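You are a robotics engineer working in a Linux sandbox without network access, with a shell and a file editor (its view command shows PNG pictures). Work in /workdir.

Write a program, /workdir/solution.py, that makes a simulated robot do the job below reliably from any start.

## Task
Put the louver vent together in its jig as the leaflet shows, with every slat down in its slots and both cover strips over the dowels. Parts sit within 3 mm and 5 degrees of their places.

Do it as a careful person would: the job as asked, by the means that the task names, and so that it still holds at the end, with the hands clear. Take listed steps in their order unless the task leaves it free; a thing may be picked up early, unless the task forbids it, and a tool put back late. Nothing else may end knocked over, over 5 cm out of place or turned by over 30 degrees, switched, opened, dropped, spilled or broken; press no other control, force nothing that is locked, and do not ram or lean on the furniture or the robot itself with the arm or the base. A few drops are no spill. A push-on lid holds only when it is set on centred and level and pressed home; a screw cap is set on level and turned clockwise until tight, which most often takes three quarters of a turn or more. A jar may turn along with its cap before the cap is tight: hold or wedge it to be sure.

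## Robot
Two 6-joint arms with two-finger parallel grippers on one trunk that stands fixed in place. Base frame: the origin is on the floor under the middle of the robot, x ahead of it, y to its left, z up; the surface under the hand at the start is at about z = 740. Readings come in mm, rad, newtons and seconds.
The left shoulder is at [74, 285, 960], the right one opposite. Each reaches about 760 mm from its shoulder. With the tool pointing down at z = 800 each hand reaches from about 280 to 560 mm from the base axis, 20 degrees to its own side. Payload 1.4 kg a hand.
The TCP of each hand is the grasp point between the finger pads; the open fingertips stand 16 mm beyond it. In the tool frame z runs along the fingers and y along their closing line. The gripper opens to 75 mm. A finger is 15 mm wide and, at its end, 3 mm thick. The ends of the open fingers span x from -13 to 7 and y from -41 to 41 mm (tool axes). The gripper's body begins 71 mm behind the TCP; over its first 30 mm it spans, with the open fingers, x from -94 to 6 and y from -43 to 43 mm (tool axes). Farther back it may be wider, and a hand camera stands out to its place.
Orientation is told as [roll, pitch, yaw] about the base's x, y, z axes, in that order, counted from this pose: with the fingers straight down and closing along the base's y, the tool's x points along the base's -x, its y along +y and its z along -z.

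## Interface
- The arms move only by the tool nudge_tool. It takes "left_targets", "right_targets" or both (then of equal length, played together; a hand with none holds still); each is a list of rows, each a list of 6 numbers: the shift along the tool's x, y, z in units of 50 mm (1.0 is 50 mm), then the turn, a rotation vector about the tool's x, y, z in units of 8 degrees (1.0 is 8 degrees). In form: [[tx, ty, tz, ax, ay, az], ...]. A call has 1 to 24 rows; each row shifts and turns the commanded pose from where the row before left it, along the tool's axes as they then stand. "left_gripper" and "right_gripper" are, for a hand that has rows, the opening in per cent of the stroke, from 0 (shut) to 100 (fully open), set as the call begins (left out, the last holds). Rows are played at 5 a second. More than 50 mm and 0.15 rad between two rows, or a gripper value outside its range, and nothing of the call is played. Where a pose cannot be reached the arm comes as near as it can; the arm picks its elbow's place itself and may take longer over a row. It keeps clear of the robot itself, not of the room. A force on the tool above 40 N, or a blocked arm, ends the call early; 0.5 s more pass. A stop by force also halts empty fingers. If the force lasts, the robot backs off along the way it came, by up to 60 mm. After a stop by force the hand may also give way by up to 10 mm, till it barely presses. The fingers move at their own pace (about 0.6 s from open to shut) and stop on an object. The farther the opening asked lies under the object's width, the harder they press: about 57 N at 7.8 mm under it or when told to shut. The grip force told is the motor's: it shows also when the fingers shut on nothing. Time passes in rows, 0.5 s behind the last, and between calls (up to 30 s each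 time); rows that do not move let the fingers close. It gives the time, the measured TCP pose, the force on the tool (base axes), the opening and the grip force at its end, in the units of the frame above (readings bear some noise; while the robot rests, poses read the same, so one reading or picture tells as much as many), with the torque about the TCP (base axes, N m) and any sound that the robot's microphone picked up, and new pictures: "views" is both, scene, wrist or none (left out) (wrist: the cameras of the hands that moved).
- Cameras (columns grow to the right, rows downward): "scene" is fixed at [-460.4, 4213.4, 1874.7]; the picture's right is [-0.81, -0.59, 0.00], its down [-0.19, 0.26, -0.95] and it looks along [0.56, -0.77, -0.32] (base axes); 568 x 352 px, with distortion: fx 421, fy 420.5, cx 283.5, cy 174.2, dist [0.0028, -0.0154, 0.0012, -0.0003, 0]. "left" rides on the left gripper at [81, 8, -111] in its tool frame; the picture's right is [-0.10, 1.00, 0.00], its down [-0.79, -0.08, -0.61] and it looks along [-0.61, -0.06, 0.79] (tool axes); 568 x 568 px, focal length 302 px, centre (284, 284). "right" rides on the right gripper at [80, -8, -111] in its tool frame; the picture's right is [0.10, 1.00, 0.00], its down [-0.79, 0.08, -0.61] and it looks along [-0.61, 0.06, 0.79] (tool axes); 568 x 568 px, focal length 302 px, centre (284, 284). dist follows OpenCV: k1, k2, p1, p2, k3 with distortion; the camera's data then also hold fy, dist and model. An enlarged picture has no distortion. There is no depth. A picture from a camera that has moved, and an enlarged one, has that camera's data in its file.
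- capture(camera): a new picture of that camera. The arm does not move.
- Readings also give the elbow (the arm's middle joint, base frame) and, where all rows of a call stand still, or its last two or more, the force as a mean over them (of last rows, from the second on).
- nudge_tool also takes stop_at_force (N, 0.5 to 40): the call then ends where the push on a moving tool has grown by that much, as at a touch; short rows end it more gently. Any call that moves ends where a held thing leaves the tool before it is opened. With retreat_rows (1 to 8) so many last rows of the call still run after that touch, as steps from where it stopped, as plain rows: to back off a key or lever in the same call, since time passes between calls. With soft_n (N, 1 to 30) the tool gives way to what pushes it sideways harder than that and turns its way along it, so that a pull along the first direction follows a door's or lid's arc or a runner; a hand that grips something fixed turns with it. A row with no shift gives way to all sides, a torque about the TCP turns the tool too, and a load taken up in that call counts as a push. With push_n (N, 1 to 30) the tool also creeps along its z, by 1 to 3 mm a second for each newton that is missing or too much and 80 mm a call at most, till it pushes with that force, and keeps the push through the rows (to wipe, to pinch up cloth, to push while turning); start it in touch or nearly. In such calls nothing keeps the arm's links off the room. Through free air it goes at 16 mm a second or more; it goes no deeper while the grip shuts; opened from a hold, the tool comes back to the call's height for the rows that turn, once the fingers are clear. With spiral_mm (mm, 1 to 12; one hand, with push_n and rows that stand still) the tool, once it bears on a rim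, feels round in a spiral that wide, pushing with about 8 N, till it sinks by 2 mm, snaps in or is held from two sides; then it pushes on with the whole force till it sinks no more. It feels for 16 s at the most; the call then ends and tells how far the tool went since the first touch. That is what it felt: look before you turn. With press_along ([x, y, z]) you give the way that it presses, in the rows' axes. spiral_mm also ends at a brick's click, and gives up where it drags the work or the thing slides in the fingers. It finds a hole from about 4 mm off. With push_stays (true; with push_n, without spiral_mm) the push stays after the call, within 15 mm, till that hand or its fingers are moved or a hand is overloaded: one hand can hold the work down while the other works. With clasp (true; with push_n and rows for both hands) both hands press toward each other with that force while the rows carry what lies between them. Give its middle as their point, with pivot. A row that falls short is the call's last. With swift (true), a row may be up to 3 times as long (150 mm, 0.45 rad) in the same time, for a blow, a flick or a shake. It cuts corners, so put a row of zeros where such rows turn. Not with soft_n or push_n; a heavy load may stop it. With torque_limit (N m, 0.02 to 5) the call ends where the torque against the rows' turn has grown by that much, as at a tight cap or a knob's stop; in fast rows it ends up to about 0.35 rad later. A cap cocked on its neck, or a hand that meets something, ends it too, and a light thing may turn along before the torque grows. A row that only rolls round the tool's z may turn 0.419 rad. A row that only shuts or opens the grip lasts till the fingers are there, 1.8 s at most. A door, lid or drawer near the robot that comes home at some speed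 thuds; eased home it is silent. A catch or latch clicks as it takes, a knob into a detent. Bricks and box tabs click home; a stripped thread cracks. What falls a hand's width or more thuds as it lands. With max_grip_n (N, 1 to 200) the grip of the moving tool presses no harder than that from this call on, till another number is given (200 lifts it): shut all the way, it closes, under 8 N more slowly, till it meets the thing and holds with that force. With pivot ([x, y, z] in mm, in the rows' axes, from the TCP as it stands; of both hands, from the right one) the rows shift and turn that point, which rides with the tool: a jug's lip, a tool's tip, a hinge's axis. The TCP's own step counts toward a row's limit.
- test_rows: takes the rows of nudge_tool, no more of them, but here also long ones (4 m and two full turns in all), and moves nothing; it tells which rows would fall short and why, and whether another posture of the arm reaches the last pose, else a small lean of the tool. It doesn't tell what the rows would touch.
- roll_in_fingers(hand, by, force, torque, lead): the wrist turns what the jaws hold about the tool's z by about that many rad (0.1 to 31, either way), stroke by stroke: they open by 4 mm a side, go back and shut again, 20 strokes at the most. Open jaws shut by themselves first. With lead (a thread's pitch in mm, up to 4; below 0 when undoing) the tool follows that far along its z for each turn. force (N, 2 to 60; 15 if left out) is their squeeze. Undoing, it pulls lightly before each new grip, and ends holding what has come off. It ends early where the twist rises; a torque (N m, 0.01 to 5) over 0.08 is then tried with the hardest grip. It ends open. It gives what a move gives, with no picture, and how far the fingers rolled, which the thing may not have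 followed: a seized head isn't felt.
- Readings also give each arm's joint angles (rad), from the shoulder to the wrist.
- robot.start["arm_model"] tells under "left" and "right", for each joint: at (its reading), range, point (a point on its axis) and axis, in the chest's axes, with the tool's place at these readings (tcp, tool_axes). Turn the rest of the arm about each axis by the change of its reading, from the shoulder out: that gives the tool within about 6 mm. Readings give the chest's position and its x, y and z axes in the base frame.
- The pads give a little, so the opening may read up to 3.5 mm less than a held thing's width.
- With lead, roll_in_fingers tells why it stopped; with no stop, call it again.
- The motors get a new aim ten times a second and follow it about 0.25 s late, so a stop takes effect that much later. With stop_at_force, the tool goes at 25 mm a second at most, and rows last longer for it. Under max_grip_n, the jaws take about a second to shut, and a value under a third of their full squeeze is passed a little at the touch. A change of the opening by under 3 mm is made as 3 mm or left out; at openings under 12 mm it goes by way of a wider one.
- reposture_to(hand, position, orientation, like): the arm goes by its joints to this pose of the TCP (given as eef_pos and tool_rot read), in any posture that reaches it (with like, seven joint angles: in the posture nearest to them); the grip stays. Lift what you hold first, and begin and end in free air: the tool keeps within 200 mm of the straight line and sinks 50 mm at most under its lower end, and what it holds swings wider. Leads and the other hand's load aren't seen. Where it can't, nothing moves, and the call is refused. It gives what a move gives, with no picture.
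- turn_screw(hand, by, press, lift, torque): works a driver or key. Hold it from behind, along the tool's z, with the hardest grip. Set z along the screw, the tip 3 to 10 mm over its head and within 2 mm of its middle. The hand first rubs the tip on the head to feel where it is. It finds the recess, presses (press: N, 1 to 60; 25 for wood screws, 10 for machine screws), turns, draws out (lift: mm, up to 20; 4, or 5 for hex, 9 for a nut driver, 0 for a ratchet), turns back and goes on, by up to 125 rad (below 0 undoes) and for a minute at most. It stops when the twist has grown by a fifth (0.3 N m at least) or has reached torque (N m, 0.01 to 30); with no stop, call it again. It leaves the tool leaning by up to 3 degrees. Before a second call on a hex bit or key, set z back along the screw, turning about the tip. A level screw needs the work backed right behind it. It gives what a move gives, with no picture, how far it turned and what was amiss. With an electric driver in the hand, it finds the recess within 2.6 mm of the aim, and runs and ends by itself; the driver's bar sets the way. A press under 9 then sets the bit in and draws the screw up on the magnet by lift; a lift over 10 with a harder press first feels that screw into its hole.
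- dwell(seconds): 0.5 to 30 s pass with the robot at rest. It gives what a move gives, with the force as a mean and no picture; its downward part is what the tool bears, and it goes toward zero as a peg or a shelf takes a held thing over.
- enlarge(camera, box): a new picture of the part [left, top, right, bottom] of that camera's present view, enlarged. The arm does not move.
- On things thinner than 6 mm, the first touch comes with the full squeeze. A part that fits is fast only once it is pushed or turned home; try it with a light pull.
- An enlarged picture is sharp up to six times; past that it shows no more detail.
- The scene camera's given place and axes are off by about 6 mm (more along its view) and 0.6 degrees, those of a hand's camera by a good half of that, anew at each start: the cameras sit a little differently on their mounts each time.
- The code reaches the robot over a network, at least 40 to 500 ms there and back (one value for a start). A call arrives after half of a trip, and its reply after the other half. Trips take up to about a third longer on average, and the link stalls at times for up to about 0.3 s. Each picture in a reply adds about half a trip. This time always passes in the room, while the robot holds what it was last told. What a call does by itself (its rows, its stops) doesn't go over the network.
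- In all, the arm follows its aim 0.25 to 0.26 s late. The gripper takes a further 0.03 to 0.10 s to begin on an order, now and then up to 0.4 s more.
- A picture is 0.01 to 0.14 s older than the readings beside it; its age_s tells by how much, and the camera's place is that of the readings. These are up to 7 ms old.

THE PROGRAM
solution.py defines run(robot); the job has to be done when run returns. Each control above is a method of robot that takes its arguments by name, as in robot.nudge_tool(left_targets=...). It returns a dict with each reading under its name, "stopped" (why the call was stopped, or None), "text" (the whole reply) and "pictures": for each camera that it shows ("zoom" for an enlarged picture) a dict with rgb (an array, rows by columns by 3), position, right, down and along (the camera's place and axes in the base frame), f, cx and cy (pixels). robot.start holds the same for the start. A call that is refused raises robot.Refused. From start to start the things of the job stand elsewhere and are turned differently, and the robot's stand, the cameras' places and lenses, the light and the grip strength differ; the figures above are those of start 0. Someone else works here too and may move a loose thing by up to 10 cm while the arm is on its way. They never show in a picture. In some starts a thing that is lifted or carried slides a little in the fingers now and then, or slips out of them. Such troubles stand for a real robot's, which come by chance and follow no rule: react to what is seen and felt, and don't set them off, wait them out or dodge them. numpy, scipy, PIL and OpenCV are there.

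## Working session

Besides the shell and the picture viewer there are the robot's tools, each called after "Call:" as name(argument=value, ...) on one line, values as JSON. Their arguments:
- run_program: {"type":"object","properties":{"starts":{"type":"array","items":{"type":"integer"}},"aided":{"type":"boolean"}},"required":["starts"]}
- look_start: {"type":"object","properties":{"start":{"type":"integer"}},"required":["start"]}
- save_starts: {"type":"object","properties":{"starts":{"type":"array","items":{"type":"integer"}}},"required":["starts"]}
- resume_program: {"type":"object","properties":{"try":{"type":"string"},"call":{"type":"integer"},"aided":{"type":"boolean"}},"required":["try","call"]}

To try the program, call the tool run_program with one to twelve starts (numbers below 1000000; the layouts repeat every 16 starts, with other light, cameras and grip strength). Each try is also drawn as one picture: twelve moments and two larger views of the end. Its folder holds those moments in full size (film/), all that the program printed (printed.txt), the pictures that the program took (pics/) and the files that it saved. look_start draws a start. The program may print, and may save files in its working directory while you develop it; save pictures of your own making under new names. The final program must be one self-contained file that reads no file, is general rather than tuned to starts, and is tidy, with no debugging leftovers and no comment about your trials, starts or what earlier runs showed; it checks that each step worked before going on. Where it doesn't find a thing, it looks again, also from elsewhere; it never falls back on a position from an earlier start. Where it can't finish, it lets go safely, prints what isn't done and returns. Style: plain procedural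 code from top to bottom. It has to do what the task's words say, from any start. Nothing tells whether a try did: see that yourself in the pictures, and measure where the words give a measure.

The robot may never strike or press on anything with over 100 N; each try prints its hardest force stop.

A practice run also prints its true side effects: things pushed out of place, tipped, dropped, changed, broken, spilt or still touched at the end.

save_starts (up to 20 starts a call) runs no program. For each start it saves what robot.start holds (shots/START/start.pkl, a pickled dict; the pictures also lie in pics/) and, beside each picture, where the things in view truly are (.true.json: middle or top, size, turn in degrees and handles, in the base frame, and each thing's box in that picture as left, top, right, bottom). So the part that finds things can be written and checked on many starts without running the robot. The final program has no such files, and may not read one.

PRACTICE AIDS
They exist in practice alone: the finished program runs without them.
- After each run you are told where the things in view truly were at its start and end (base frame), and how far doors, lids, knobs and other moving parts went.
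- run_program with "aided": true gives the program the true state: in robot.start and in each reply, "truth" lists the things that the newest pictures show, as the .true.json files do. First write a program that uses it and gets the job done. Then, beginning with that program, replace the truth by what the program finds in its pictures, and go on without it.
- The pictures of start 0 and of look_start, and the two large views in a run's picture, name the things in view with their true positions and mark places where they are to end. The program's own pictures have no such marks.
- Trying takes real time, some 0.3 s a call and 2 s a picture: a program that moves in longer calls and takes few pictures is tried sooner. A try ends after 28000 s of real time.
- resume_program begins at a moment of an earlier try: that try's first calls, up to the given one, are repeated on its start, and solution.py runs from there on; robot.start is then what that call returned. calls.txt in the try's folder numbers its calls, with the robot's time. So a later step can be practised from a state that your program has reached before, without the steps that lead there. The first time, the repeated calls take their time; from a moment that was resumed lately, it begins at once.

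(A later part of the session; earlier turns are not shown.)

```bash
cd /workdir; ls; cp -r src src_021; wc -l src/*; cat src/h_job.py
```

```text
__pycache__
cases
pics
runs
shots
solution.py
src
src_020
start0
tools
view
   211 src/a_head.py
   168 src/b_models.py
   145 src/c_filter.py
   604 src/d_vision.py
   280 src/e_motion.py
   148 src/f_views.py
   228 src/g_grasps.py
   441 src/h_job.py
  2225 total


# ---------------------------------------------------------------- taking and placing
# The way into each seat, in the seat's frame: rows of x, then y and z of the end that goes in first
# and y and z of the other end. Each part feels along what it meets, so the rows overshoot a little.

STILE_WAY = (168, [(4, -4, 32, -4, 32), (4, -4, 18, -4, 28), (4, -4, 7, -4, 18), (-3.5, -4, 7, -4, 18),
                   (-3.5, -4, 6.5, -4, 6.5), (0, 3.5, 6, 3.5, 6), (0, 1.5, 0, 1.5, 0)])
WAY_IN = {
    'near stile': STILE_WAY, 'far stile': STILE_WAY,
    'rail': (82, [(3.5, 4, 45, 4, 45), (3.5, 4, 26, 4, 33), (3.5, 4, 14.5, 4, 23), (-3.5, 4, 14.5, 4, 23),
                  (-3.5, 4, 14, 4, 14), (0, -3.5, 14, -3.5, 14), (0, -1, 0, -1, 0)]),
    'dowel': (100, [(0, 0, 55, 0, 55), (0, 0, 42, 0, 42), (0, 0, 35, 0, 35)]),
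    'slat': (87, [(3.5, 14, 58, 14, 58), (3.5, 5, 45, 5, 56), (3.5, -1.4, 37, 3, 48), (-3, -1.5, 36, 3, 47),
                  (-3, -1.5, 35, 3, 42.5), (-3, -1.5, 34, -1.5, 36), (0, -0.5, 26, -0.5, 26), (0, 0, 0, 0, 0)]),
    'strip': (149, [(0, 0, 36, 0, 36), (0, 0, 26, 0, 26), (0, 0, 14, 0, 14), (0, 0, 0, 0, 0)])}


def way_in(kind, lift, mirrored):
    half, rows = WAY_IN[kind]
    x, y1, z1, y2, z2 = np.array(rows, float).T
    z1, z2, sign = np.maximum(z1 - lift, 0), np.maximum(z2 - lift, 0), -1 if mirrored else 1
    slope = sign * np.degrees(0.5 / half)
    return shift(sign * x, (y1 + y2) / 2, (z1 + z2) / 2) @ spin(0, slope * (z1 - z2), slope * (y2 - y1))


def borne_out(tally, least=0.42):
    return support(tally) > least and tally[1, 0] + 1.5 > 0.8 * least * tally[1, 1]


def merit(tally):
    """Like credit, but ends that are out of sight tell nothing against a fit."""
    return 0 if tally is None else credit(tally + [[0, 0], [1.5, 0]])


def refit(name, views, trials, about=np.eye(4), loose=None):
    """Fit a thing anew from each start and doubt, both told in the frame about. Gives the best tally borne out."""
    saved, before, best = snapshot(), marks(name, NODE[name]['T']), (0, None, None)
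    for k, (start, doubt) in enumerate(trials):
        for order in (views, views[::-1])[:len(views) if k else 1]:
            NODE[name]['T'] = NODE[name]['T'] @ about @ frame(start) @ inv(about)
            loosen(loose or name, doubt, about)
            tally = sum(measure_all(view, [name])[name] for view in order)
            moved = np.linalg.norm(marks(name, NODE[name]['T']) - before, axis=1).mean()
            score = merit(tally) - 0.02 * min(k, 4) - 0.012 * min(moved, 8) / len(views)
            if borne_out(tally) and score > best[0] and (tally[1, 0] > 6 or moved < 26):
                best = score, snapshot(), tally
            restore(saved)
        if best[0] > 0.7:
            break
    if best[1]:
        restore(best[1])
    take_reading(views[-1]['reply'])
    return best[2]


def refit_in_hand(name, views):
    """A held part can slide on the pads, across them or along itself, and swing about them."""
    T = NODE[name]['T']
    trials = [((0, 0, 0), spread((mm, 0.1, mm), (0.2 + mm / 10, degrees, 0.2)))
              for mm, degrees in ((0.7, 0.7), (4, 4), (13, 11))]
    if NODE[name]['kind'] == 'dowel':
        trials = trials[:len(views) + 1]
    else:
        along, across = (axis * (1, 0, 1) for axis in (T[:3, 0], np.cross(T[:3, 0], (0, 1, 0))))
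        trials += [(across * mm, spread((6, 0.3, 6), (1.5, 7, 0.2))) for mm in (16, -16)]
        trials += [(along * mm, trials[2][1]) for mm in (28, -28, 56, -56, 84, -84)]
    return refit(name, views, trials, inv(T) @ PADS)


def views_on(hand, name, points=()):
    """This hand's view as it stands, enlarged too if the part is small in it; its neighbours are fitted."""
    views = [take_view(hand)]
    neighbours(name, views[0])
    for view in close_view(views[0], np.vstack([marks(name), *points])):
        neighbours(name, view)
        views = [view]
    return views


def forget(name):
    """Take a thing as lost. A slat or dowel in its holder is at first taken to have been moved with that."""
    holder = NODE[name]['parent']
    if holder in ('comb', 'block') and JOB['missed'].count(name) < 2:
        NODE[holder]['known'] = False
        JOB['missed'].append(name)
    else:
        set_node(name, 'jig', inv(pose('jig')) @ pose(name), spread(1, 0.5))
        NODE[name]['known'] = False


def let_go(hand, width):
    """Open the fingers; the part is then taken to be where they held it."""
    name = ARM[hand]['holds']
    set_node(name, 'jig', inv(pose('jig')) @ pose(name), spread(1, 0.5))
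    ARM[hand]['holds'] = None
    set_grip(hand, max(width, 13))


def still_there(hand, name):
    """Look whether a part lies where it lay. A bar's end has to be seen, if need be from elsewhere."""
    holder, views = NODE[name]['parent'], views_on(hand, name)
    if holder in HANDS:
        return refit_in_hand(name, views) is not None
    trials, loose = [((0, 0, 0), spread(0.7, 0.3)), ((0, 0, 0), spread(3, 1.5))], name if holder == 'jig' else holder
    tally = refit(name, views, trials, loose=loose)
    if tally is None or tally[1, 1] < 4:
        go(hand, choose_view(hand, [marks(name)], [pose(name)[:3, 0]], [pose(hand + ' camera')[:3, 3]]))
        tally = refit(name, views_on(hand, name), trials, loose=loose)
    if tally is None:
        forget(name)
    return tally is not None


def take(leg):
    """Look at the part from just over it, grip it and lift it."""
    hand, name = leg['hand'], leg['name']
    holder = NODE[name]['parent']
    aloft, way = holder in HANDS, way_out(name)

    def tool(mm):
        return within_reach(hand, back_off(pose(name) @ leg['approach'], mm, way))

    go(hand, tool(70), leg['opening'])
    if not still_there(hand, name):
        raise Setback(f'the {name} was not where it had been')
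    if gap(pose(hand), tool(70))[0] > 25:
        go(hand, tool(70))
    settle(hand, tool(30), within=1.5)
    glide(hand, [pose(name) @ leg['approach']], 5, jiggle=0.5)
    set_grip(hand, 0)
    if ARM[hand]['width'] < leg['width'] - 4.2:
        set_grip(hand, leg['opening'])
        glide(hand, [back_off(pose(hand), 60, way)])
        if not aloft:
            forget(name)
        raise Setback(f'the fingers missed the {name}')
    askew = min(gap(leg['approach'], S @ leg['grasp'])[1] for S in symmetries(NODE[name]['kind'])) / 10
    set_node(name, hand, inv(leg['grasp']), spread(0.3, 0.5))
    loosen(name, spread((1.5 + askew, 0, 1.5 + askew), (0.5, 1 + askew, 0.3)), leg['grasp'] @ PADS)
    ARM[hand].update(holds=name, misses=0)
    if aloft:
        ARM[holder]['holds'] = None
        set_grip(holder, ARM[holder]['width'] + 20)
        glide(holder, [back_off(pose(holder), 55, None)])
    else:
        start = pose(hand)
        glide(hand, [back_off(start, 28, way)], 4, jiggle=0.5)
        glide(hand, [within_reach(hand, back_off(start, 70, way))])
    if NODE[name]['kind'] not in ('slat', 'dowel'):
        refit_in_hand(name, [take_view(hand)])


def leave(leg):
    """Bring the held part to its stopover: hold it out to the other hand, or set it on the table."""
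    hand, name = leg['hand'], leg['name']
    T = leg['stopover'] @ leg['grasp']
    if leg['aloft']:
        go(hand, T)
        settle(hand, T)
        return
    go(hand, back_off(T, 40))
    refit_in_hand(name, [view_of(OTHER[hand], [marks(name)], [pose(name)[:3, 0], UP])])
    T = leg['stopover'] @ inv(NODE[name]['T'])
    settle(hand, back_off(T, 20))
    glide(hand, [back_off(T, -8)], 3)
    let_go(hand, leg['width'] + 18)
    glide(hand, [back_off(T, 60)])


def surroundings(seat):
    """Points of the jig and of the seated parts close to a seat."""
    points = np.vstack([put(pose(n), MODEL[NODE[n]['kind']]['edges'][:, :3]) for n in ['jig'] + JOB['seated']])
    local = put(inv(seat_frame(seat) @ seat['fit']), points)
    near = np.flatnonzero((np.abs(local) < MODEL[seat['kind']]['half'] + 25).all(1) & (points[:, 2] > TABLE + BOARD + 5))
    return points[near[::len(near) // 60 + 1]]


def off_seat(name, seat, part=None):
    """How far the two ends of a part lie from their places, in the seat's axes."""
    half = MODEL[seat['kind']]['half'][0]
    ends = triple([-half, half], 0, 0)
    have = put(inv(seat_frame(seat)) @ pose(name), ends)
    want = put(seat['fit'] if part is None else part, ends)
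    return min((have - want, have[::-1] - want), key=np.linalg.norm)


def height(leg, seat):
    """How far a part stands over the place at which it is to be let go."""
    return off_seat(leg['name'], seat, leg['part'])[:, 2].mean()


def tool_at(leg, seat, offset):
    """The tool's pose that holds the part so far off the place at which it is to be let go."""
    return seat_frame(seat) @ offset @ leg['part'] @ inv(NODE[leg['name']]['T'])


def work_in(leg, seat, way):
    """Take a loose-fitting part along its way in, pushing while it hangs back. True if it went in."""
    hand, name, out = leg['hand'], leg['name'], seat_frame(seat)[:3, 2]

    def work_to(offsets, forces):
        glide(hand, tool_at(leg, seat, offsets), 1.5, 0.5, push=-out * forces[0])
        for newtons in (*forces[1:], None):
            behind = height(leg, seat) - offsets[-1][2, 3]
            if behind < 1.5 or not newtons:
                return behind
            glide(hand, [tool_at(leg, seat, shift(z=behind - 2) @ offsets[-1])], 2.5, 0.7, 1.3, -out * newtons)

    if work_to(way[2:-1], [0, 2.5]) > 3.5:
        return False
    weight = 2 * (seat['kind'] != 'slat')
    behind = work_to(way[-1:], weight + np.array([0, 3, 6, 10]))
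    glide(hand, [tool_at(leg, seat, shift(z=behind))], 3, 0.5, push=-out * weight)
    refit_in_hand(name, views_on(OTHER[hand], name, [surroundings(seat)]))
    return off_seat(name, seat, leg['part'])[:, 2].max() < (8 if seat['kind'] in ('slat', 'strip') else 4)


def drive_home(leg, seat):
    """Press a held dowel into its tight hole, harder each time. False if it stands beside the hole."""
    hand, high = leg['hand'], height(leg, seat)
    for count, newtons in enumerate(DOWEL_PUSHES):
        try:
            glide(hand, [tool_at(leg, seat, shift(z=high - 1))], 8, 0.3, 0.6, -UP * newtons)
        except Setback:
            return True
        glide(hand, [tool_at(leg, seat, shift(z=height(leg, seat) + 0.3 * newtons))], 10, 0.3, 0.6, -UP)
        high = height(leg, seat)
        if high < 0.8 or count == 1 and high > 35.5:
            break
    return high < 35.5


def release(leg, seat):
    hand, out = leg['hand'], seat_frame(seat)[:3, 2]
    let_go(hand, leg['release'])
    glide(hand, [frame(out * 25) @ pose(hand), frame(out * 35 + UP * 30) @ pose(hand)], 6)


def watch(hand, name, seat):
    """Take a hand's camera to a new place from which it sees the part and its seat."""
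    post = choose_view(hand, [marks(name), surroundings(seat)], [pose(name)[:3, 0], seat_frame(seat)[:3, 2]], JOB['eyes'])
    JOB['eyes'].append((post @ NODE[hand + ' camera']['T'])[:3, 3])
    go(hand, post, 0)


def put_in(leg, seat):
    """Carry the held part over its seat, work it in while the other hand watches, and let go."""
    hand, name, kind = leg['hand'], leg['name'], seat['kind']
    way = way_in(kind, leg['part'][2, 3] if kind in ('slat', 'strip') else 0, ARM[hand]['misses'] % 2)
    ARM[hand]['misses'] += 1
    go(hand, tool_at(leg, seat, way[0]))
    settle(hand, tool_at(leg, seat, way[0]), within=3)
    for least in (0.6, 0.54, 0.3):
        watch(OTHER[hand], name, seat)
        around = [surroundings(seat)]
        if merit(refit_in_hand(name, views_on(OTHER[hand], name, around) + views_on(hand, name, around))) > least:
            break
    else:
        raise Setback(f'the {name} was not seen in the hand')
    if gap(pose(hand), tool_at(leg, seat, way[0]))[0] > 12:
        raise Setback(f'the {name} had slid in the fingers')
    settle(hand, tool_at(leg, seat, way[1]), 5)
    if kind == 'dowel':
        glide(hand, tool_at(leg, seat, way[2:]), 1.5, 0.5)
    if not (drive_home(leg, seat) if kind == 'dowel' else work_in(leg, seat, way)):
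        glide(hand, tool_at(leg, seat, way[1::-1]), 3, jiggle=0.6)
        raise Setback(f'the {name} did not go in')
    release(leg, seat)


def drive_again(leg, seat):
    """Grip a dowel that stands too high in its hole afresh, and press it on."""
    hand, name = leg['hand'], leg['name']
    T = seat_frame(seat) @ shift(z=height(leg, seat)) @ leg['part'] @ leg['grasp']
    go(hand, back_off(T, 50), leg['release'])
    settle(hand, back_off(T, 22))
    glide(hand, [T], 3, jiggle=0.5)
    set_grip(hand, 0)
    set_node(name, hand, inv(pose(hand)) @ pose(name), spread(0.5, 0.5))
    ARM[hand]['holds'] = name
    drive_home(leg, seat)
    release(leg, seat)


def push_home(leg, seat, newtons):
    """Press a part that stands too high down into its seat with the shut fingertips."""
    hand, F, half = leg['hand'], seat_frame(seat), MODEL[seat['kind']]['half']
    high = off_seat(leg['name'], seat)[:, 2]
    along = np.clip((high[1] - high[0]) / 10, -0.6, 0.6) * half[0]
    R = (F @ leg['part'] @ leg['grasp'])[:3, :3]
    tip = (np.interp(R[:, 0] @ F[:3, 2], (-0.1, 0.1), (FINGER_FRONT, FINGER[0, 1])), 0, 16)
    over, down = (frame(put(F, [(along, 0, half[2] + z)])[0] - R @ tip, R) for z in (high.max() + 10, -2))
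    go(hand, back_off(over, 30), 0)
    settle(hand, over, 6)
    glide(hand, [down], 1.5, jiggle=0.5)
    glide(hand, [pose(hand)], 2.5, 0.5, 1, -F[:3, 2] * newtons)
    glide(hand, [over, back_off(over, 40)], 6)


def sits(name, seat):
    off, ends = off_seat(name, seat), seat_frame(seat) @ seat['fit'] @ symmetries(seat['kind'])
    return np.abs(off[:, :2]).max() < 4 and off[:, 2].max() < 2 and min(gap(T, pose(name))[1] for T in ends) < 15


def see_in_seat(hand, name, seat):
    """Find a part that was let go in or over its seat. If it is not seen or seems amiss, look from elsewhere."""
    F, tilt = seat_frame(seat), np.degrees(1 / MODEL[seat['kind']]['half'][0])
    trials = [((0, 0, z), spread((mm, mm, high), (1.4 if seat['kind'] == 'slat' else 2 * mm, tilt * high, tilt * mm)))
              for z, high, mm in ((-0.5, 0.7, 0.7), (4, 2.2, 0.8), (12, 4.5, 1.5), (26, 8, 3))]
    for mover in (None, OTHER[hand], hand):
        if mover:
            watch(mover, name, seat)
        views = views_on(OTHER[hand], name, [surroundings(seat)]) + views_on(hand, name)
        set_node(name, 'jig', inv(pose('jig')) @ F @ seat['fit'], spread(0.5, 0.2))
        if refit(name, views, trials, inv(seat['fit'])) is not None and (mover or sits(name, seat)):
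            return
    forget(name)
    search(name)


def check_seat(leg, seat):
    """Look whether a part that was let go sits in its seat, and press it home if it stands proud."""
    name, dowel = leg['name'], seat['kind'] == 'dowel'
    for newtons in (3, 7, 12, None):
        see_in_seat(leg['hand'], name, seat)
        if sits(name, seat):
            return
        beside = np.abs(off_seat(name, seat)[:, :2]).max(1)
        if (beside.min() if dowel else beside.max()) > 4:
            raise Setback(f'the {name} lies beside its seat')
        if newtons and dowel:
            drive_again(leg, seat)
        elif newtons:
            push_home(leg, seat, newtons)
    raise (DeadEnd if dowel else Setback)(f'the {name} does not go down into its seat')


# ---------------------------------------------------------------- the job

def spare_parts(kind):
    """The parts to choose from: one that is in a hand, those astray, or else the outer ones in their holder."""
    spare = [n for n, node in NODE.items() if node['kind'] == kind and n not in JOB['seated']]
    held = [n for n in spare if NODE[n]['parent'] in HANDS]
    for name in [] if held else spare:
        while not known(name):
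            search(name if NODE[name]['parent'] == 'jig' else NODE[name]['parent'])
    return held or [n for n in spare if NODE[n]['parent'] == 'jig'] or sorted({spare[0], spare[-1]})


def next_leg(names, seat):
    legs = [leg for leg in (plan_leg(name, seat) for name in names) if leg]
    if not legs:
        raise Setback('no way to take it was found')
    return min(legs, key=lambda leg: leg['cost'])


def notice_drops():
    """If a part has slipped out of the fingers, take it as lost and lift the hand clear of where it may lie."""
    take_reading(JOB['robot'].dwell(seconds=0.5))
    for hand in HANDS:
        name = ARM[hand]['holds']
        if name and ARM[hand]['width'] < 1.2:
            ARM[hand]['holds'] = None
            forget(name)
            low = clearance(present_balls(hand), [])
            glide(hand, [within_reach(hand, back_off(pose(hand), max(headroom() + 20 - low, 0)))])


def put_away(hand):
    """Lower what a hand still holds onto a free place of the bench, and let go."""
    name, rng = ARM[hand]['holds'], JOB['rng']
    low = marks(name)[:, 2].min() - TABLE
    T = frame(rng.uniform((-300, -300, -low), (300, 300, -low), (3000, 3))) @ pose(hand)
    T[:, :3, :3] = spin(z=rng.uniform(-90, 90, len(T)))[:, :3, :3] @ T[:, :3, :3]
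    T = T[reach_cost(hand, T, back_off(T, 60)) < np.inf]
    arms = balls(hand, solve(hand, back_off(T, 12))[0], ARM[hand]['width'] + 18, load_of(hand))
    T = T[np.argmax(np.minimum(clearance(arms, obstacles()), 10) - np.linalg.norm(T[:, :3, 3] - pose(hand)[:3, 3], axis=1) / 300)]
    go(hand, back_off(T, 50))
    glide(hand, [back_off(T, -4)], 4)
    let_go(hand, ARM[hand]['width'] + 18)
    glide(hand, [back_off(T, 60)])


def advance(seat):
    """Take the next step toward filling a seat. Gives the part once it sits there."""
    notice_drops()
    names = spare_parts(seat['kind'])
    for name in names:
        if NODE[name]['parent'] == 'jig' and sits(name, seat):
            return name
    leg = next_leg(names, seat)
    if 'approach' in leg:
        take(leg)
    elif 'stopover' in leg:
        leave(leg)
    else:
        put_in(leg, seat)
        check_seat(leg, seat)
        return leg['name']
    return None


def fill(seat):
    """Get a part into this seat, planning afresh after each setback."""
    JOB.update(eyes=[], setbacks=[], missed=[], shyness=0)
    for _ in range(50):
        try:
            seat['name'] = advance(seat)
        except Setback as setback:
            JOB['setbacks'].append(setback)
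        if seat['name']:
            JOB['seated'].append(seat['name'])
            return
        if len(JOB['setbacks']) > 15:
            raise DeadEnd(JOB['setbacks'][-1])
    raise DeadEnd('it took too many steps')


def run(robot):
    JOB.update(robot=robot, seated=[])
    build_models()
    start_filter(robot.start)
    seats = list_seats()
    try:
        for hand in HANDS:
            measure_fingers(make_view(hand, robot.start['pictures'][hand]))
        survey()
        for seat in seats:
            fill(seat)
    except (DeadEnd, robot.Refused) as why:
        print(f'Stopped: {why}. Not done:', ', '.join(seat['title'] for seat in seats if not seat['name']) + '.')
    take_reading(robot.dwell(seconds=0.5))
    for hand in sorted(HANDS, key=lambda hand: not ARM[hand]['holds']):
        try:
            notice_drops()
            if ARM[hand]['holds']:
                put_away(hand)
            park(hand)
        except Setback as setback:
            print(f'The {hand} hand was not drawn back: {setback}.')
```

```bash
cd /workdir; cat src/g_grasps.py src/f_views.py
```

```text
# ---------------------------------------------------------------- grasps and seats
# A grasp is the tool's pose in the part's frame. A seat's frame lies where the part's middle is to
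# end, x along the part, y outward and z against the way in.

# Per kind: how deep the fingertips go, the off-centre distance that costs one point, the hover height.
HANDLING = {'near stile': (22, 50, 32), 'far stile': (22, 50, 32), 'rail': (22, 50, 42), 'strip': (20, 65, 36),
            'slat': (12, 45, 62), 'dowel': (14, 30, 55)}
EXTRA_LEG = 7.0
DOWEL_PUSHES = (4, 9, 14, 18, 22, 25, 28, 31, 34, 34)    # N, one after the other till it is home


def symmetries(kind):
    if kind == 'dowel':
        roll, flip = grid(np.arange(0, 360, 15), (0, 180))
        return spin(x=roll) @ spin(z=flip)
    count = {'rail': 2, 'strip': 4, 'slat': 4}.get(kind, 1)
    return spin([0, 0, 180, 0], [0, 0, 0, 180], [0, 180, 0, 0])[:count]


def grasps(kind):
    """The grasps that differ by more than a symmetry, with their widths and costs."""
    depth, lever, _ = HANDLING[kind]
    x, y, z = MODEL[kind]['half']
    if kind == 'dowel':
        pitch = np.r_[np.arange(-60, 61, 15), np.tile([-105, -90, -75, 75, 90, 105], 2)]
        offset = np.r_[np.full(9, x - depth / 2), np.repeat([x - 11, 0], 6)]
        pad = np.where(np.abs(pitch) > 70, 12, 16 - depth / 2)
        G = shift(offset) @ spin(y=pitch - 90) @ shift(1, 0, -pad)
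        return G, np.full(len(G), 2 * y), np.minimum((pitch / 30) ** 2, 5)
    rolls = (0, 90) if len(symmetries(kind)) == 4 else (0, 90, 180, 270)
    flips = (0, 180) if len(symmetries(kind)) == 1 else (0,)
    roll, flip, offset, pitch = grid(rolls, flips, np.linspace(12 - x, x - 12, 15), (-45, -35, -24, -12, 0, 12, 24, 35))
    across, high = np.where(roll % 180, z, y), np.where(roll % 180, y, z)
    tips = high - np.minimum(depth, 2 * high - np.minimum(high / 2.4, 2.5)) + 7.7 * np.abs(np.sin(np.radians(pitch)))
    G = spin(x=roll) @ shift(offset, 0, tips) @ spin(z=flip) @ spin(y=180 + pitch) @ shift(0.7, 0, -16)
    return G, 2 * across, (offset / lever) ** 2 + (pitch / 35) ** 2 + 2.0 * (roll != 0)


def list_seats():
    """The seats in the jig's frame, in the leaflet's order, each with the points of others that it hangs on."""
    seats = {}

    def seat(title, kind, F, anchors=(), fit=np.eye(4)):
        anchors = [(seats[other], np.array(point, float)) for other, *point in anchors]
        seats[title] = dict(title=title, kind=kind, frame=shift(z=BOARD) @ F, fit=fit, anchors=anchors, name=None)

    x, y = HOLE
    depths, sides = (('far', x), ('near', -x)), (('left', y), ('right', -y))
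    for depth, X in depths:
        seat(depth + ' stile', depth + ' stile', shift(X, 0, 19) @ spin(z=-90 * np.sign(X)), fit=spin(z=180 * (X < 0)))
    for side, Y in sides:
        seat(side + ' rail', 'rail', shift(0, Y, 19) @ spin(z=180 * (Y < 0)), [(d + ' stile', X, Y, 30) for d, X in depths])
    for (side, Y), (depth, X) in itertools.product(sides, depths):
        seat(f'{depth} {side} dowel', 'dowel', shift(X, Y, 29), [(side + ' rail', X, Y, 50)], spin(y=-90))
    sunk = (19 - SLOT_FLOOR - 3 * np.sin(np.radians(SLANT))) / np.cos(np.radians(SLANT)) - 18
    for k, top in enumerate(SLOT_TOPS):
        seat(f'slat {k + 1} from the left', 'slat', shift(0, -top, 38) @ spin(x=SLANT) @ shift(0, -0.4, -sunk),
             [(d + ' stile', X, -top, 50) for d, X in depths])
    for depth, X in depths:
        seat(depth + ' strip', 'strip', shift(X, 0, 44) @ spin(z=-90 * np.sign(X)),
             [(f'{depth} {side} dowel', X, Y, 68) for side, Y in sides])
    return list(seats.values())


def seat_frame(seat):
    """A seat's frame in the room, moved with the parts that it hangs on."""
    F = seat['frame']
    moves = [put(NODE[other['name']]['T'] @ inv(other['frame'] @ other['fit']), [point])[0] - point
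             for other, point in seat['anchors']]
    if moves:
        F = shift(*np.mean(moves, 0)[:2]) @ F
    if len(moves) == 2:
        span = seat['anchors'][1][1] - seat['anchors'][0][1]
        F = frame(F[:3, 3], turn(UP * np.cross(span, moves[1] - moves[0])[2] / (span @ span)) @ F[:3, :3])
    return pose('jig') @ F


def leans(kind):
    """How a part may stand off its seat when it is let go, and what that costs."""
    if kind == 'slat':
        return shift(z=np.array([1.5, 10, 18, 26])), np.array([0, 1, 2, 3])
    roll = np.array({'dowel': [0], 'rail': [0, -3, -6]}.get(kind, [0, -3, 3, -6, 6, -9, 9] + [-12, 12] * (kind == 'strip')))
    _, y, z = MODEL[kind]['half']
    lift = y * np.abs(np.sin(np.radians(roll))) + np.interp(np.abs(roll), (6, 9, 12), (0, 6.3, 8.5)) * (kind == 'strip')
    return shift(z=lift - z) @ spin(x=roll) @ shift(z=z), np.abs(roll) / 2.5 + (np.abs(roll) > 6) * (kind == 'strip')


def way_out(name):
    """The way in which a part is lifted: up, or a standing slat along its slots. None for a part in a hand."""
    z = pose(name)[:3, 2]
    if NODE[name]['parent'] in HANDS:
        return None
    return z * np.sign(z[2]) if NODE[name]['kind'] == 'slat' and abs(z[2]) > 0.6 else UP


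def back_off(T, mm, way=UP):
    """A tool pose drawn back along a way in the room or, with None, along the fingers."""
    return T @ shift(z=-mm) if way is None else frame(mm * way) @ T


def reach_cost(hand, *tools):
    room = np.min([solve(hand, T)[1] for T in tools], 0)
    return np.where(room > 0, 2 * np.exp(-np.maximum(room, 0) / 8), np.inf)


def best_holds(hand, tools, away, costs, widths, spares, bodies, others=None):
    """For each grasp (first axis) its cheapest variant that the arm reaches with free open fingers."""
    best, variant, opening = np.full(len(tools), np.inf), np.zeros(len(tools), int), np.zeros(len(tools))
    g, v = np.nonzero(costs < np.inf)
    costs = costs[g, v] + reach_cost(hand, tools[g, v], away[g, v])
    queue = np.argsort(costs)
    for _ in range(12):
        queue = queue[costs[queue] < np.minimum(best[g[queue]], best.min() + 10)]
        batch, queue = queue[:150], queue[150:]
        for width, (spare, extra) in itertools.product(np.unique(widths[g[batch]]), spares):
            k = batch[(widths[g[batch]] == width) & (costs[batch] + extra < best[g[batch]])]
            wide = min(width + spare, STROKE)
            a = solve(hand, np.array([tools[g[k], v[k]], away[g[k], v[k]]]))[0]
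            for n, free in zip(k, clearance(balls(hand, a, wide), bodies, others).min(0)):
                total = costs[n] + extra + max(3.5 - free, 0)
                if free > 0.2 and total < best[g[n]]:
                    best[g[n]], variant[g[n]], opening[g[n]] = total, v[n], wide
    return best, variant, opening


def ways_to_take(hand, name, G, widths, costs):
    """Per grasp: the cost, the tool's pose in the part's frame before the fingers shut, and the opening.

    A far bar may be taken askew: it comes square to the pads as they shut."""
    kind, T, aloft = NODE[name]['kind'], pose(name), NODE[name]['parent'] in HANDS
    rolls, yaws = [0, -8, 8, -16, 16, -23, 23, -30, 30], [0, -14, 14, -28, 28]
    if aloft or kind in ('slat', 'dowel'):
        rolls, yaws = [0] if aloft or kind == 'dowel' else [0, -4, 4, -8, 8, -12, 12, -16, 16, -20, 20], [0]
    s, roll, yaw = grid(np.arange(len(symmetries(kind))), rolls, yaws)
    tools = T @ symmetries(kind)[s] @ G[:, None]
    costs = np.where(aloft | (tools[..., 2, 2] < -0.3), costs[:, None] + np.abs(roll) / 5.5 + np.abs(yaw) / 8, np.inf)
    pads = frame(put(tools, [(-3, 0, 8)])[..., 0, :]) @ spin(z=np.degrees(np.arctan2(T[1, 0], T[0, 0])))
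    tools = pads @ shift(z=np.abs(roll) / 7) @ spin(z=yaw) @ spin(x=roll) @ inv(pads) @ tools
    bodies = obstacles() + [(T, kind)] * aloft
    others = present_balls(OTHER[hand], False) if aloft else None
    spares = ((20, 0), (28, 0.2), (37, 0.4), (13, 0.8), (7, 2.5))
    cost, v, opening = best_holds(hand, tools, back_off(tools, 35, way_out(name)), costs, widths, spares, bodies, others)
    return cost, inv(T) @ tools[np.arange(len(G)), v], opening


def ways_to_seat(hand, name, seat, G, widths, costs):
    """Per grasp: the cost, the part's pose in the seat's frame as it is let go, and the opening."""
    kind, F = NODE[name]['kind'], seat_frame(seat)
    M, extra = leans(kind)
    m, s = grid(np.arange(len(M)), np.arange(len(symmetries(kind))))
    parts = M[m] @ seat['fit'] @ symmetries(kind)[s]
    tools = F @ parts @ G[:, None]
    away = F @ shift(z=HANDLING[kind][2] - 12 - M[m, 2, 3]) @ parts @ G[:, None]
    costs = np.where(tools[..., 2, 2] < -0.2, costs[:, None] + extra[m], np.inf)
    if kind == 'dowel':
        costs = costs + (aims(hand, tools, -DOWEL_PUSHES[-1] * UP)[1] / 0.62) ** 4
    cost, v, opening = best_holds(hand, tools, away, costs, widths, ((16, 0), (9, 0.4)), obstacles([name]))
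    return cost, parts[v], opening


def self_clear(kind, G):
    """True where the hand's body and camera keep clear of the part that it holds."""
    body = np.concatenate([put(G, PALM_BALLS[:, :3]), np.tile(PALM_BALLS[:, 3:], (len(G), 1, 1))], -1)
    return clearance(body + (0, 0, 2000, 0), [(shift(z=2000), kind)]) > 3


def find_stopover(name, G, widths, giver, before, taker, after, aloft):
    """A leg to a place on the table or in the air from which a second grasp gets the part to its seat."""
    rng, kind, count = JOB['rng'], NODE[name]['kind'], 30000
    S, bodies, way = symmetries(kind), obstacles([name]), None if aloft else UP
    i, j = (rng.choice(len(G), count, p=unit(np.exp((c.min() - c) / 6)) ** 2) for c in (before, after))
    if aloft:
        T = frame(rng.uniform((240, -160, 850), (520, 160, 930), (count, 3)), Rotation.random(count, rng).as_matrix())
    else:
        height = TABLE + MODEL[kind]['half'][2]
        places = vacant(name, rng.uniform((220, -450, 0), (680, 450, 360), (count, 3)), height)
        T, i, j = level_pose(places, height), i[:len(places)], j[:len(places)]
    give, take = T @ G[i], T @ S[rng.integers(len(S), size=len(T))] @ G[j]
    costs = before[i] + after[j] + reach_cost(giver, give, back_off(give, 45, way))
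    outline = corners(MODEL[kind]['half'] * (not aloft))
    k = np.flatnonzero((costs < np.inf) & (over_bench(put(T, outline)).min(1) > (40 if aloft else -5)))
    costs = costs[k] + reach_cost(taker, take[k], back_off(take[k], 45, way))
    costs += EXTRA_LEG + aloft + np.linalg.norm(T[k, :3, 3] - pose(name)[:3, 3], axis=1) / 250
    if aloft:
        rough = np.vstack([PALM_BALLS[6::3], (0, 0, 8, 9), (-30, 0, -30, 25)])
        apart = np.linalg.norm(put(give[k], rough[:, :3])[:, :, None] - put(take[k], rough[:, :3])[:, None], axis=-1)
        costs[(apart - rough[:, 3] - rough[:, 3:]).min((1, 2)) < 15] = np.inf
    for cost, n in zip(np.sort(costs[costs < np.inf])[:200], k[np.argsort(costs)]):
        giving = balls(giver, solve(giver, give[n])[0], widths[i[n]] + 16)
        taking = balls(taker, solve(taker, take[n])[0], widths[j[n]] + 20)
        loaded = balls(giver, solve(giver, shift(z=16 * (not aloft)) @ give[n])[0], widths[i[n]], (kind, inv(G[i[n]])))
        if (clearance(loaded, bodies) > (30 if aloft else 15)
                and clearance(np.vstack([giving, taking]), bodies) > (30 if aloft else 2)
                and (not aloft or clearance(taking, [], giving) > 8)):
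            return [dict(cost=cost, hand=giver, grasp=i[n], stopover=T[n], aloft=aloft)]
    return []


def plan_leg(name, seat):
    """The next leg of a part's way to its seat: which hand takes it how, and where it goes. None if there is none."""
    kind, holder = NODE[name]['kind'], NODE[name]['parent']
    G, widths, costs = grasps(kind)
    costs = np.where(self_clear(kind, G), costs + JOB['rng'].uniform(0, len(JOB['setbacks']), len(G)), np.inf)
    if holder in HANDS:
        G, widths, costs = np.vstack([G, [inv(NODE[name]['T'])]]), np.r_[widths, ARM[holder]['width']], np.r_[costs, np.inf]
    takes, puts, legs = {}, {}, []
    for hand in HANDS:
        own = np.where(np.arange(len(G)) == len(G) - 1, 0, np.inf)
        takes[hand] = (own,) if hand == holder else ways_to_take(hand, name, G, widths, costs + 5 * (holder in HANDS))
        puts[hand] = ways_to_seat(hand, name, seat, G, widths, takes[hand][0])
        misses = ARM[hand]['misses'] if hand == holder else 0
        legs.append(dict(cost=puts[hand][0].min() + misses ** 2, hand=hand, grasp=puts[hand][0].argmin()))
    if min(leg['cost'] for leg in legs) > EXTRA_LEG + 2:
        after = {hand: ways_to_seat(hand, name, seat, G, widths, costs)[0] for hand in HANDS}
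        for giver, taker, aloft in itertools.product(HANDS, HANDS, (True, False)):
            least = takes[giver][0].min() + after[taker].min() + EXTRA_LEG
            if least < min(leg['cost'] for leg in legs) and (giver != taker if aloft else kind not in ('slat', 'dowel')):
                legs += find_stopover(name, G, widths, giver, takes[giver][0], taker, after[taker], aloft)
    leg = min(legs, key=lambda leg: leg['cost'])
    if np.isinf(leg['cost']):
        return None
    hand, g = leg['hand'], leg['grasp']
    leg.update(name=name, grasp=G[g], width=widths[g], part=puts[hand][1][g], release=puts[hand][2][g])
    if hand != holder:
        leg.update(approach=takes[hand][1][g], opening=takes[hand][2][g])
    return leg


# ---------------------------------------------------------------- looking

SURVEY = {    # tool positions and their roll, pitch and yaw in degrees; together they show the whole bench
    'left': [(310, 100, 960, 0, 0, 0), (450, 130, 935, 0, -5, -10), (420, 170, 940, 0, 10, 55),
             (440, 330, 950, 0, 5, -65), (450, 380, 940, 0, 5, 60), (390, 470, 940, 0, 0, 20), (310, 420, 965, 0, 5, 0)],
    'right': [(310, -30, 950, 0, -3, 20), (430, -150, 935, 0, 5, 85), (440, -380, 940, 0, 10, 75),
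              (480, -260, 935, 0, -5, 0), (415, -300, 940, 0, 10, -55), (285, -270, 960, 0, 10, 0)]}


def take_view(hand):
    take_reading(JOB['robot'].dwell(seconds=0.5))
    return make_view(hand, JOB['robot'].capture(camera=hand)['pictures'][hand])


def close_view(view, points):
    """The same view enlarged round these points, where that gains much."""
    seen = put(inv(pose(view['hand'] + ' camera')), points)
    pixels, size = project(view, seen[in_picture(view, seen)]), len(view['log'])
    side = max(np.ptp(pixels, axis=0).max() + 50, size / 4) if len(pixels) else size
    if side > 0.6 * size:
        return []
    corner = np.clip((pixels.min(0) + pixels.max(0) - side) / 2, 0, size - side).astype(int)
    reply = JOB['robot'].enlarge(camera=view['hand'], box=[*corner.tolist(), *(corner + int(side)).tolist()])
    return [make_view(view['hand'], reply['pictures']['zoom'])]


def marks(name, T=None):
    """Some points on the edges of a thing, in the room."""
    edges = MODEL[NODE[name]['kind']]['edges']
    return put(pose(name) if T is None else T, edges[::len(edges) // 40 + 1, :3])


def choose_view(hand, targets, axes, shun=()):
    """The free tool pose from which the camera best sees these sets of points, across the axes and away from some eyes."""
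    rng, count, mount = JOB['rng'], 12000, NODE[hand + ' camera']['T']
    everything = np.vstack(targets)
    middle = (everything.min(0) + everything.max(0)) / 2
    C = (frame(middle) @ spin(z=rng.uniform(-180, 180, count)) @ spin(x=rng.uniform(115, 180, count))
         @ spin(z=rng.normal(0, 25, count)) @ shift(z=-rng.uniform(170, 520, count))
         @ spin(rng.uniform(-30, 0, count), rng.normal(0, 12, count)))
    a, room = solve(hand, C @ inv(mount))
    a = np.vstack([ARM[hand]['angles'], a[room > 2]])
    T = true_pose(hand, a)[0]
    C, lens = T @ mount, dict(f=302, centre=284, log=range(568), horizon=0.25)
    seen = [put(inv(C), points) for points in targets]
    inside = [in_picture(lens, points, 25) for points in seen]
    score = np.mean([2 * np.log(shown.mean(1) + 0.05) - np.log(np.maximum(np.linalg.norm(points, axis=2).mean(1), 220))
                     for points, shown in zip(seen, inside)], 0)
    score -= np.linalg.norm((a - a[0]) * JOINT_MM, axis=1) / 5000
    score += np.log(1.1 - (unit(C[:, :3, 3] - middle) @ np.transpose(axes)) ** 2).sum(1) / 2
    for eye in shun:
        score -= np.exp(-np.linalg.norm(C[:, :3, 3] - eye, axis=1) / 120)
    ranked, free, others = np.argsort(-score), [], present_balls(OTHER[hand])
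    while len(ranked) and len(free) < 120:
        batch, ranked = ranked[:300], ranked[300:]
        arms = balls(hand, a[batch], ARM[hand]['width'])
        free.extend(batch[(clearance(arms, obstacles()) > 28) & (clearance(arms, [], others) > 35)
                          & (clearance(arms, []) > headroom())])
    if not free:
        raise Setback('there is no free view')
    bodies = bodies_in_room(hand, own=False) + [(frame(ball[:3]), 'link', 0) for ball in others[2:13]]
    cuts = np.cumsum([len(points) for points in targets])[:-1]
    for k in free:
        clear = np.split(~hidden(C[k, :3, 3], everything, bodies + hand_bodies(T[k], 0, True)), cuts)
        score[k] += np.mean([2 * np.log((open_ & shown[k]).mean() + 0.05) for open_, shown in zip(clear, inside)])
    return T[max(free, key=lambda k: score[k])]


def view_of(hand, targets, axes, shun=()):
    go(hand, choose_view(hand, targets, axes, shun), 0)
    return take_view(hand)


def neighbours(name, view):
    """Fit what lies round a thing, which fixes the camera's place."""
    names = [n for n in things() if n not in (name, 'leaflet', 'comb', 'block')]
    register(view, [n for n in names if NODE[n]['kind'] != 'dowel' and NODE[n]['parent'] not in HANDS])
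    measure_all(view, names)


def survey_views(hand, stray=0):
    """Views from the survey's poses, or from poses that stray from them. One that is not free is left out."""
    views = []
    for x, y, z, *turns in SURVEY[hand]:
        T = frame((x, y, z), Rotation.from_euler('xyz', turns, degrees=True).as_matrix()) @ spin(y=180)
        T = within_reach(hand, T @ twist(stray * JOB['rng'].uniform(-1, 1, 6) * spread((35, 35, 10), (8, 8, 20))))
        if clearance(balls(hand, solve(hand, T)[0], STROKE), obstacles()) > 25:
            with contextlib.suppress(Setback):
                go(hand, T, 0)
                views.append(take_view(hand))
    return views


def outline_bench():
    JOB['bench'] = ConvexHull(np.vstack([marks(name) for name in things()])[:, :2]).equations


def survey():
    """Look over the whole bench with both hands and find the things; look again for any that is missing."""
    views = {hand: survey_views(hand) for hand in HANDS}
    for hand in HANDS:
        if not any(map(sight_jig, views[hand])):
            take_reading(JOB['robot'].dwell(seconds=0.5))
            views[hand] = survey_views(hand, 1)
            if not any(map(sight_jig, views[hand])):
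                raise DeadEnd('the jig was not found')
    views = views['left'] + views['right']
    for view in views:
        measure_all(view)
    list_things()
    stiles = ['near stile', 'far stile']
    wanted = (['comb'], stiles, stiles, ['strip 1'], ['strip 2'], ['rail 1'], ['rail 2'], ['block'], ['leaflet'])
    for again in (False, True, True):
        if again and not all(known(name) for name in NODE):
            take_reading(JOB['robot'].dwell(seconds=0.5))
            for view in [view for hand in HANDS for view in survey_views(hand, 1)]:
                neighbours(None, view)
                views.append(view)
        for names in wanted:
            find([name for name in names if not known(name)], views, 0.35)
    outline_bench()
    take_reading(JOB['robot'].dwell(seconds=0.5))


def search(name):
    """Look for a lost thing round its last place, from several sides, and then all over the bench."""
    kind, last, views, eyes = NODE[name]['kind'], pose(name)[:3, 3], [], []
    area = triple(*grid(*np.linspace(-1, 1, 5)[None].repeat(2, 0), 0)) * (MODEL[kind]['half'][0] / 2 + 90)
    area = area + (*last[:2], TABLE + 50)
    hands = sorted((h for h in HANDS if not ARM[h]['holds']), key=lambda h: np.linalg.norm(ARM[h]['base'] - last))
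    methods = [level_guesses] * (kind not in ('slat', 'dowel')) + [fallen_guesses] * (kind in HANDLING)
    for count, least in enumerate((None, 0.62, 0.55, 0.5, 0.42)):
        if count < 4:
            hand = hands[-(count == 3)]
            fresh = [view_of(hand, [area], np.eye(3)[:2], eyes)]
            eyes.append(pose(hand + ' camera')[:3, 3])
        else:
            fresh = [view for hand in hands for view in survey_views(hand, 1)]
        for view in fresh:
            neighbours(name, view)
        views += fresh
        found = least and find([name], views, least, methods)
        take_reading(JOB['robot'].dwell(seconds=0.5))
        if found:
            return outline_bench()
    raise DeadEnd(f'the {name} was not found')
```

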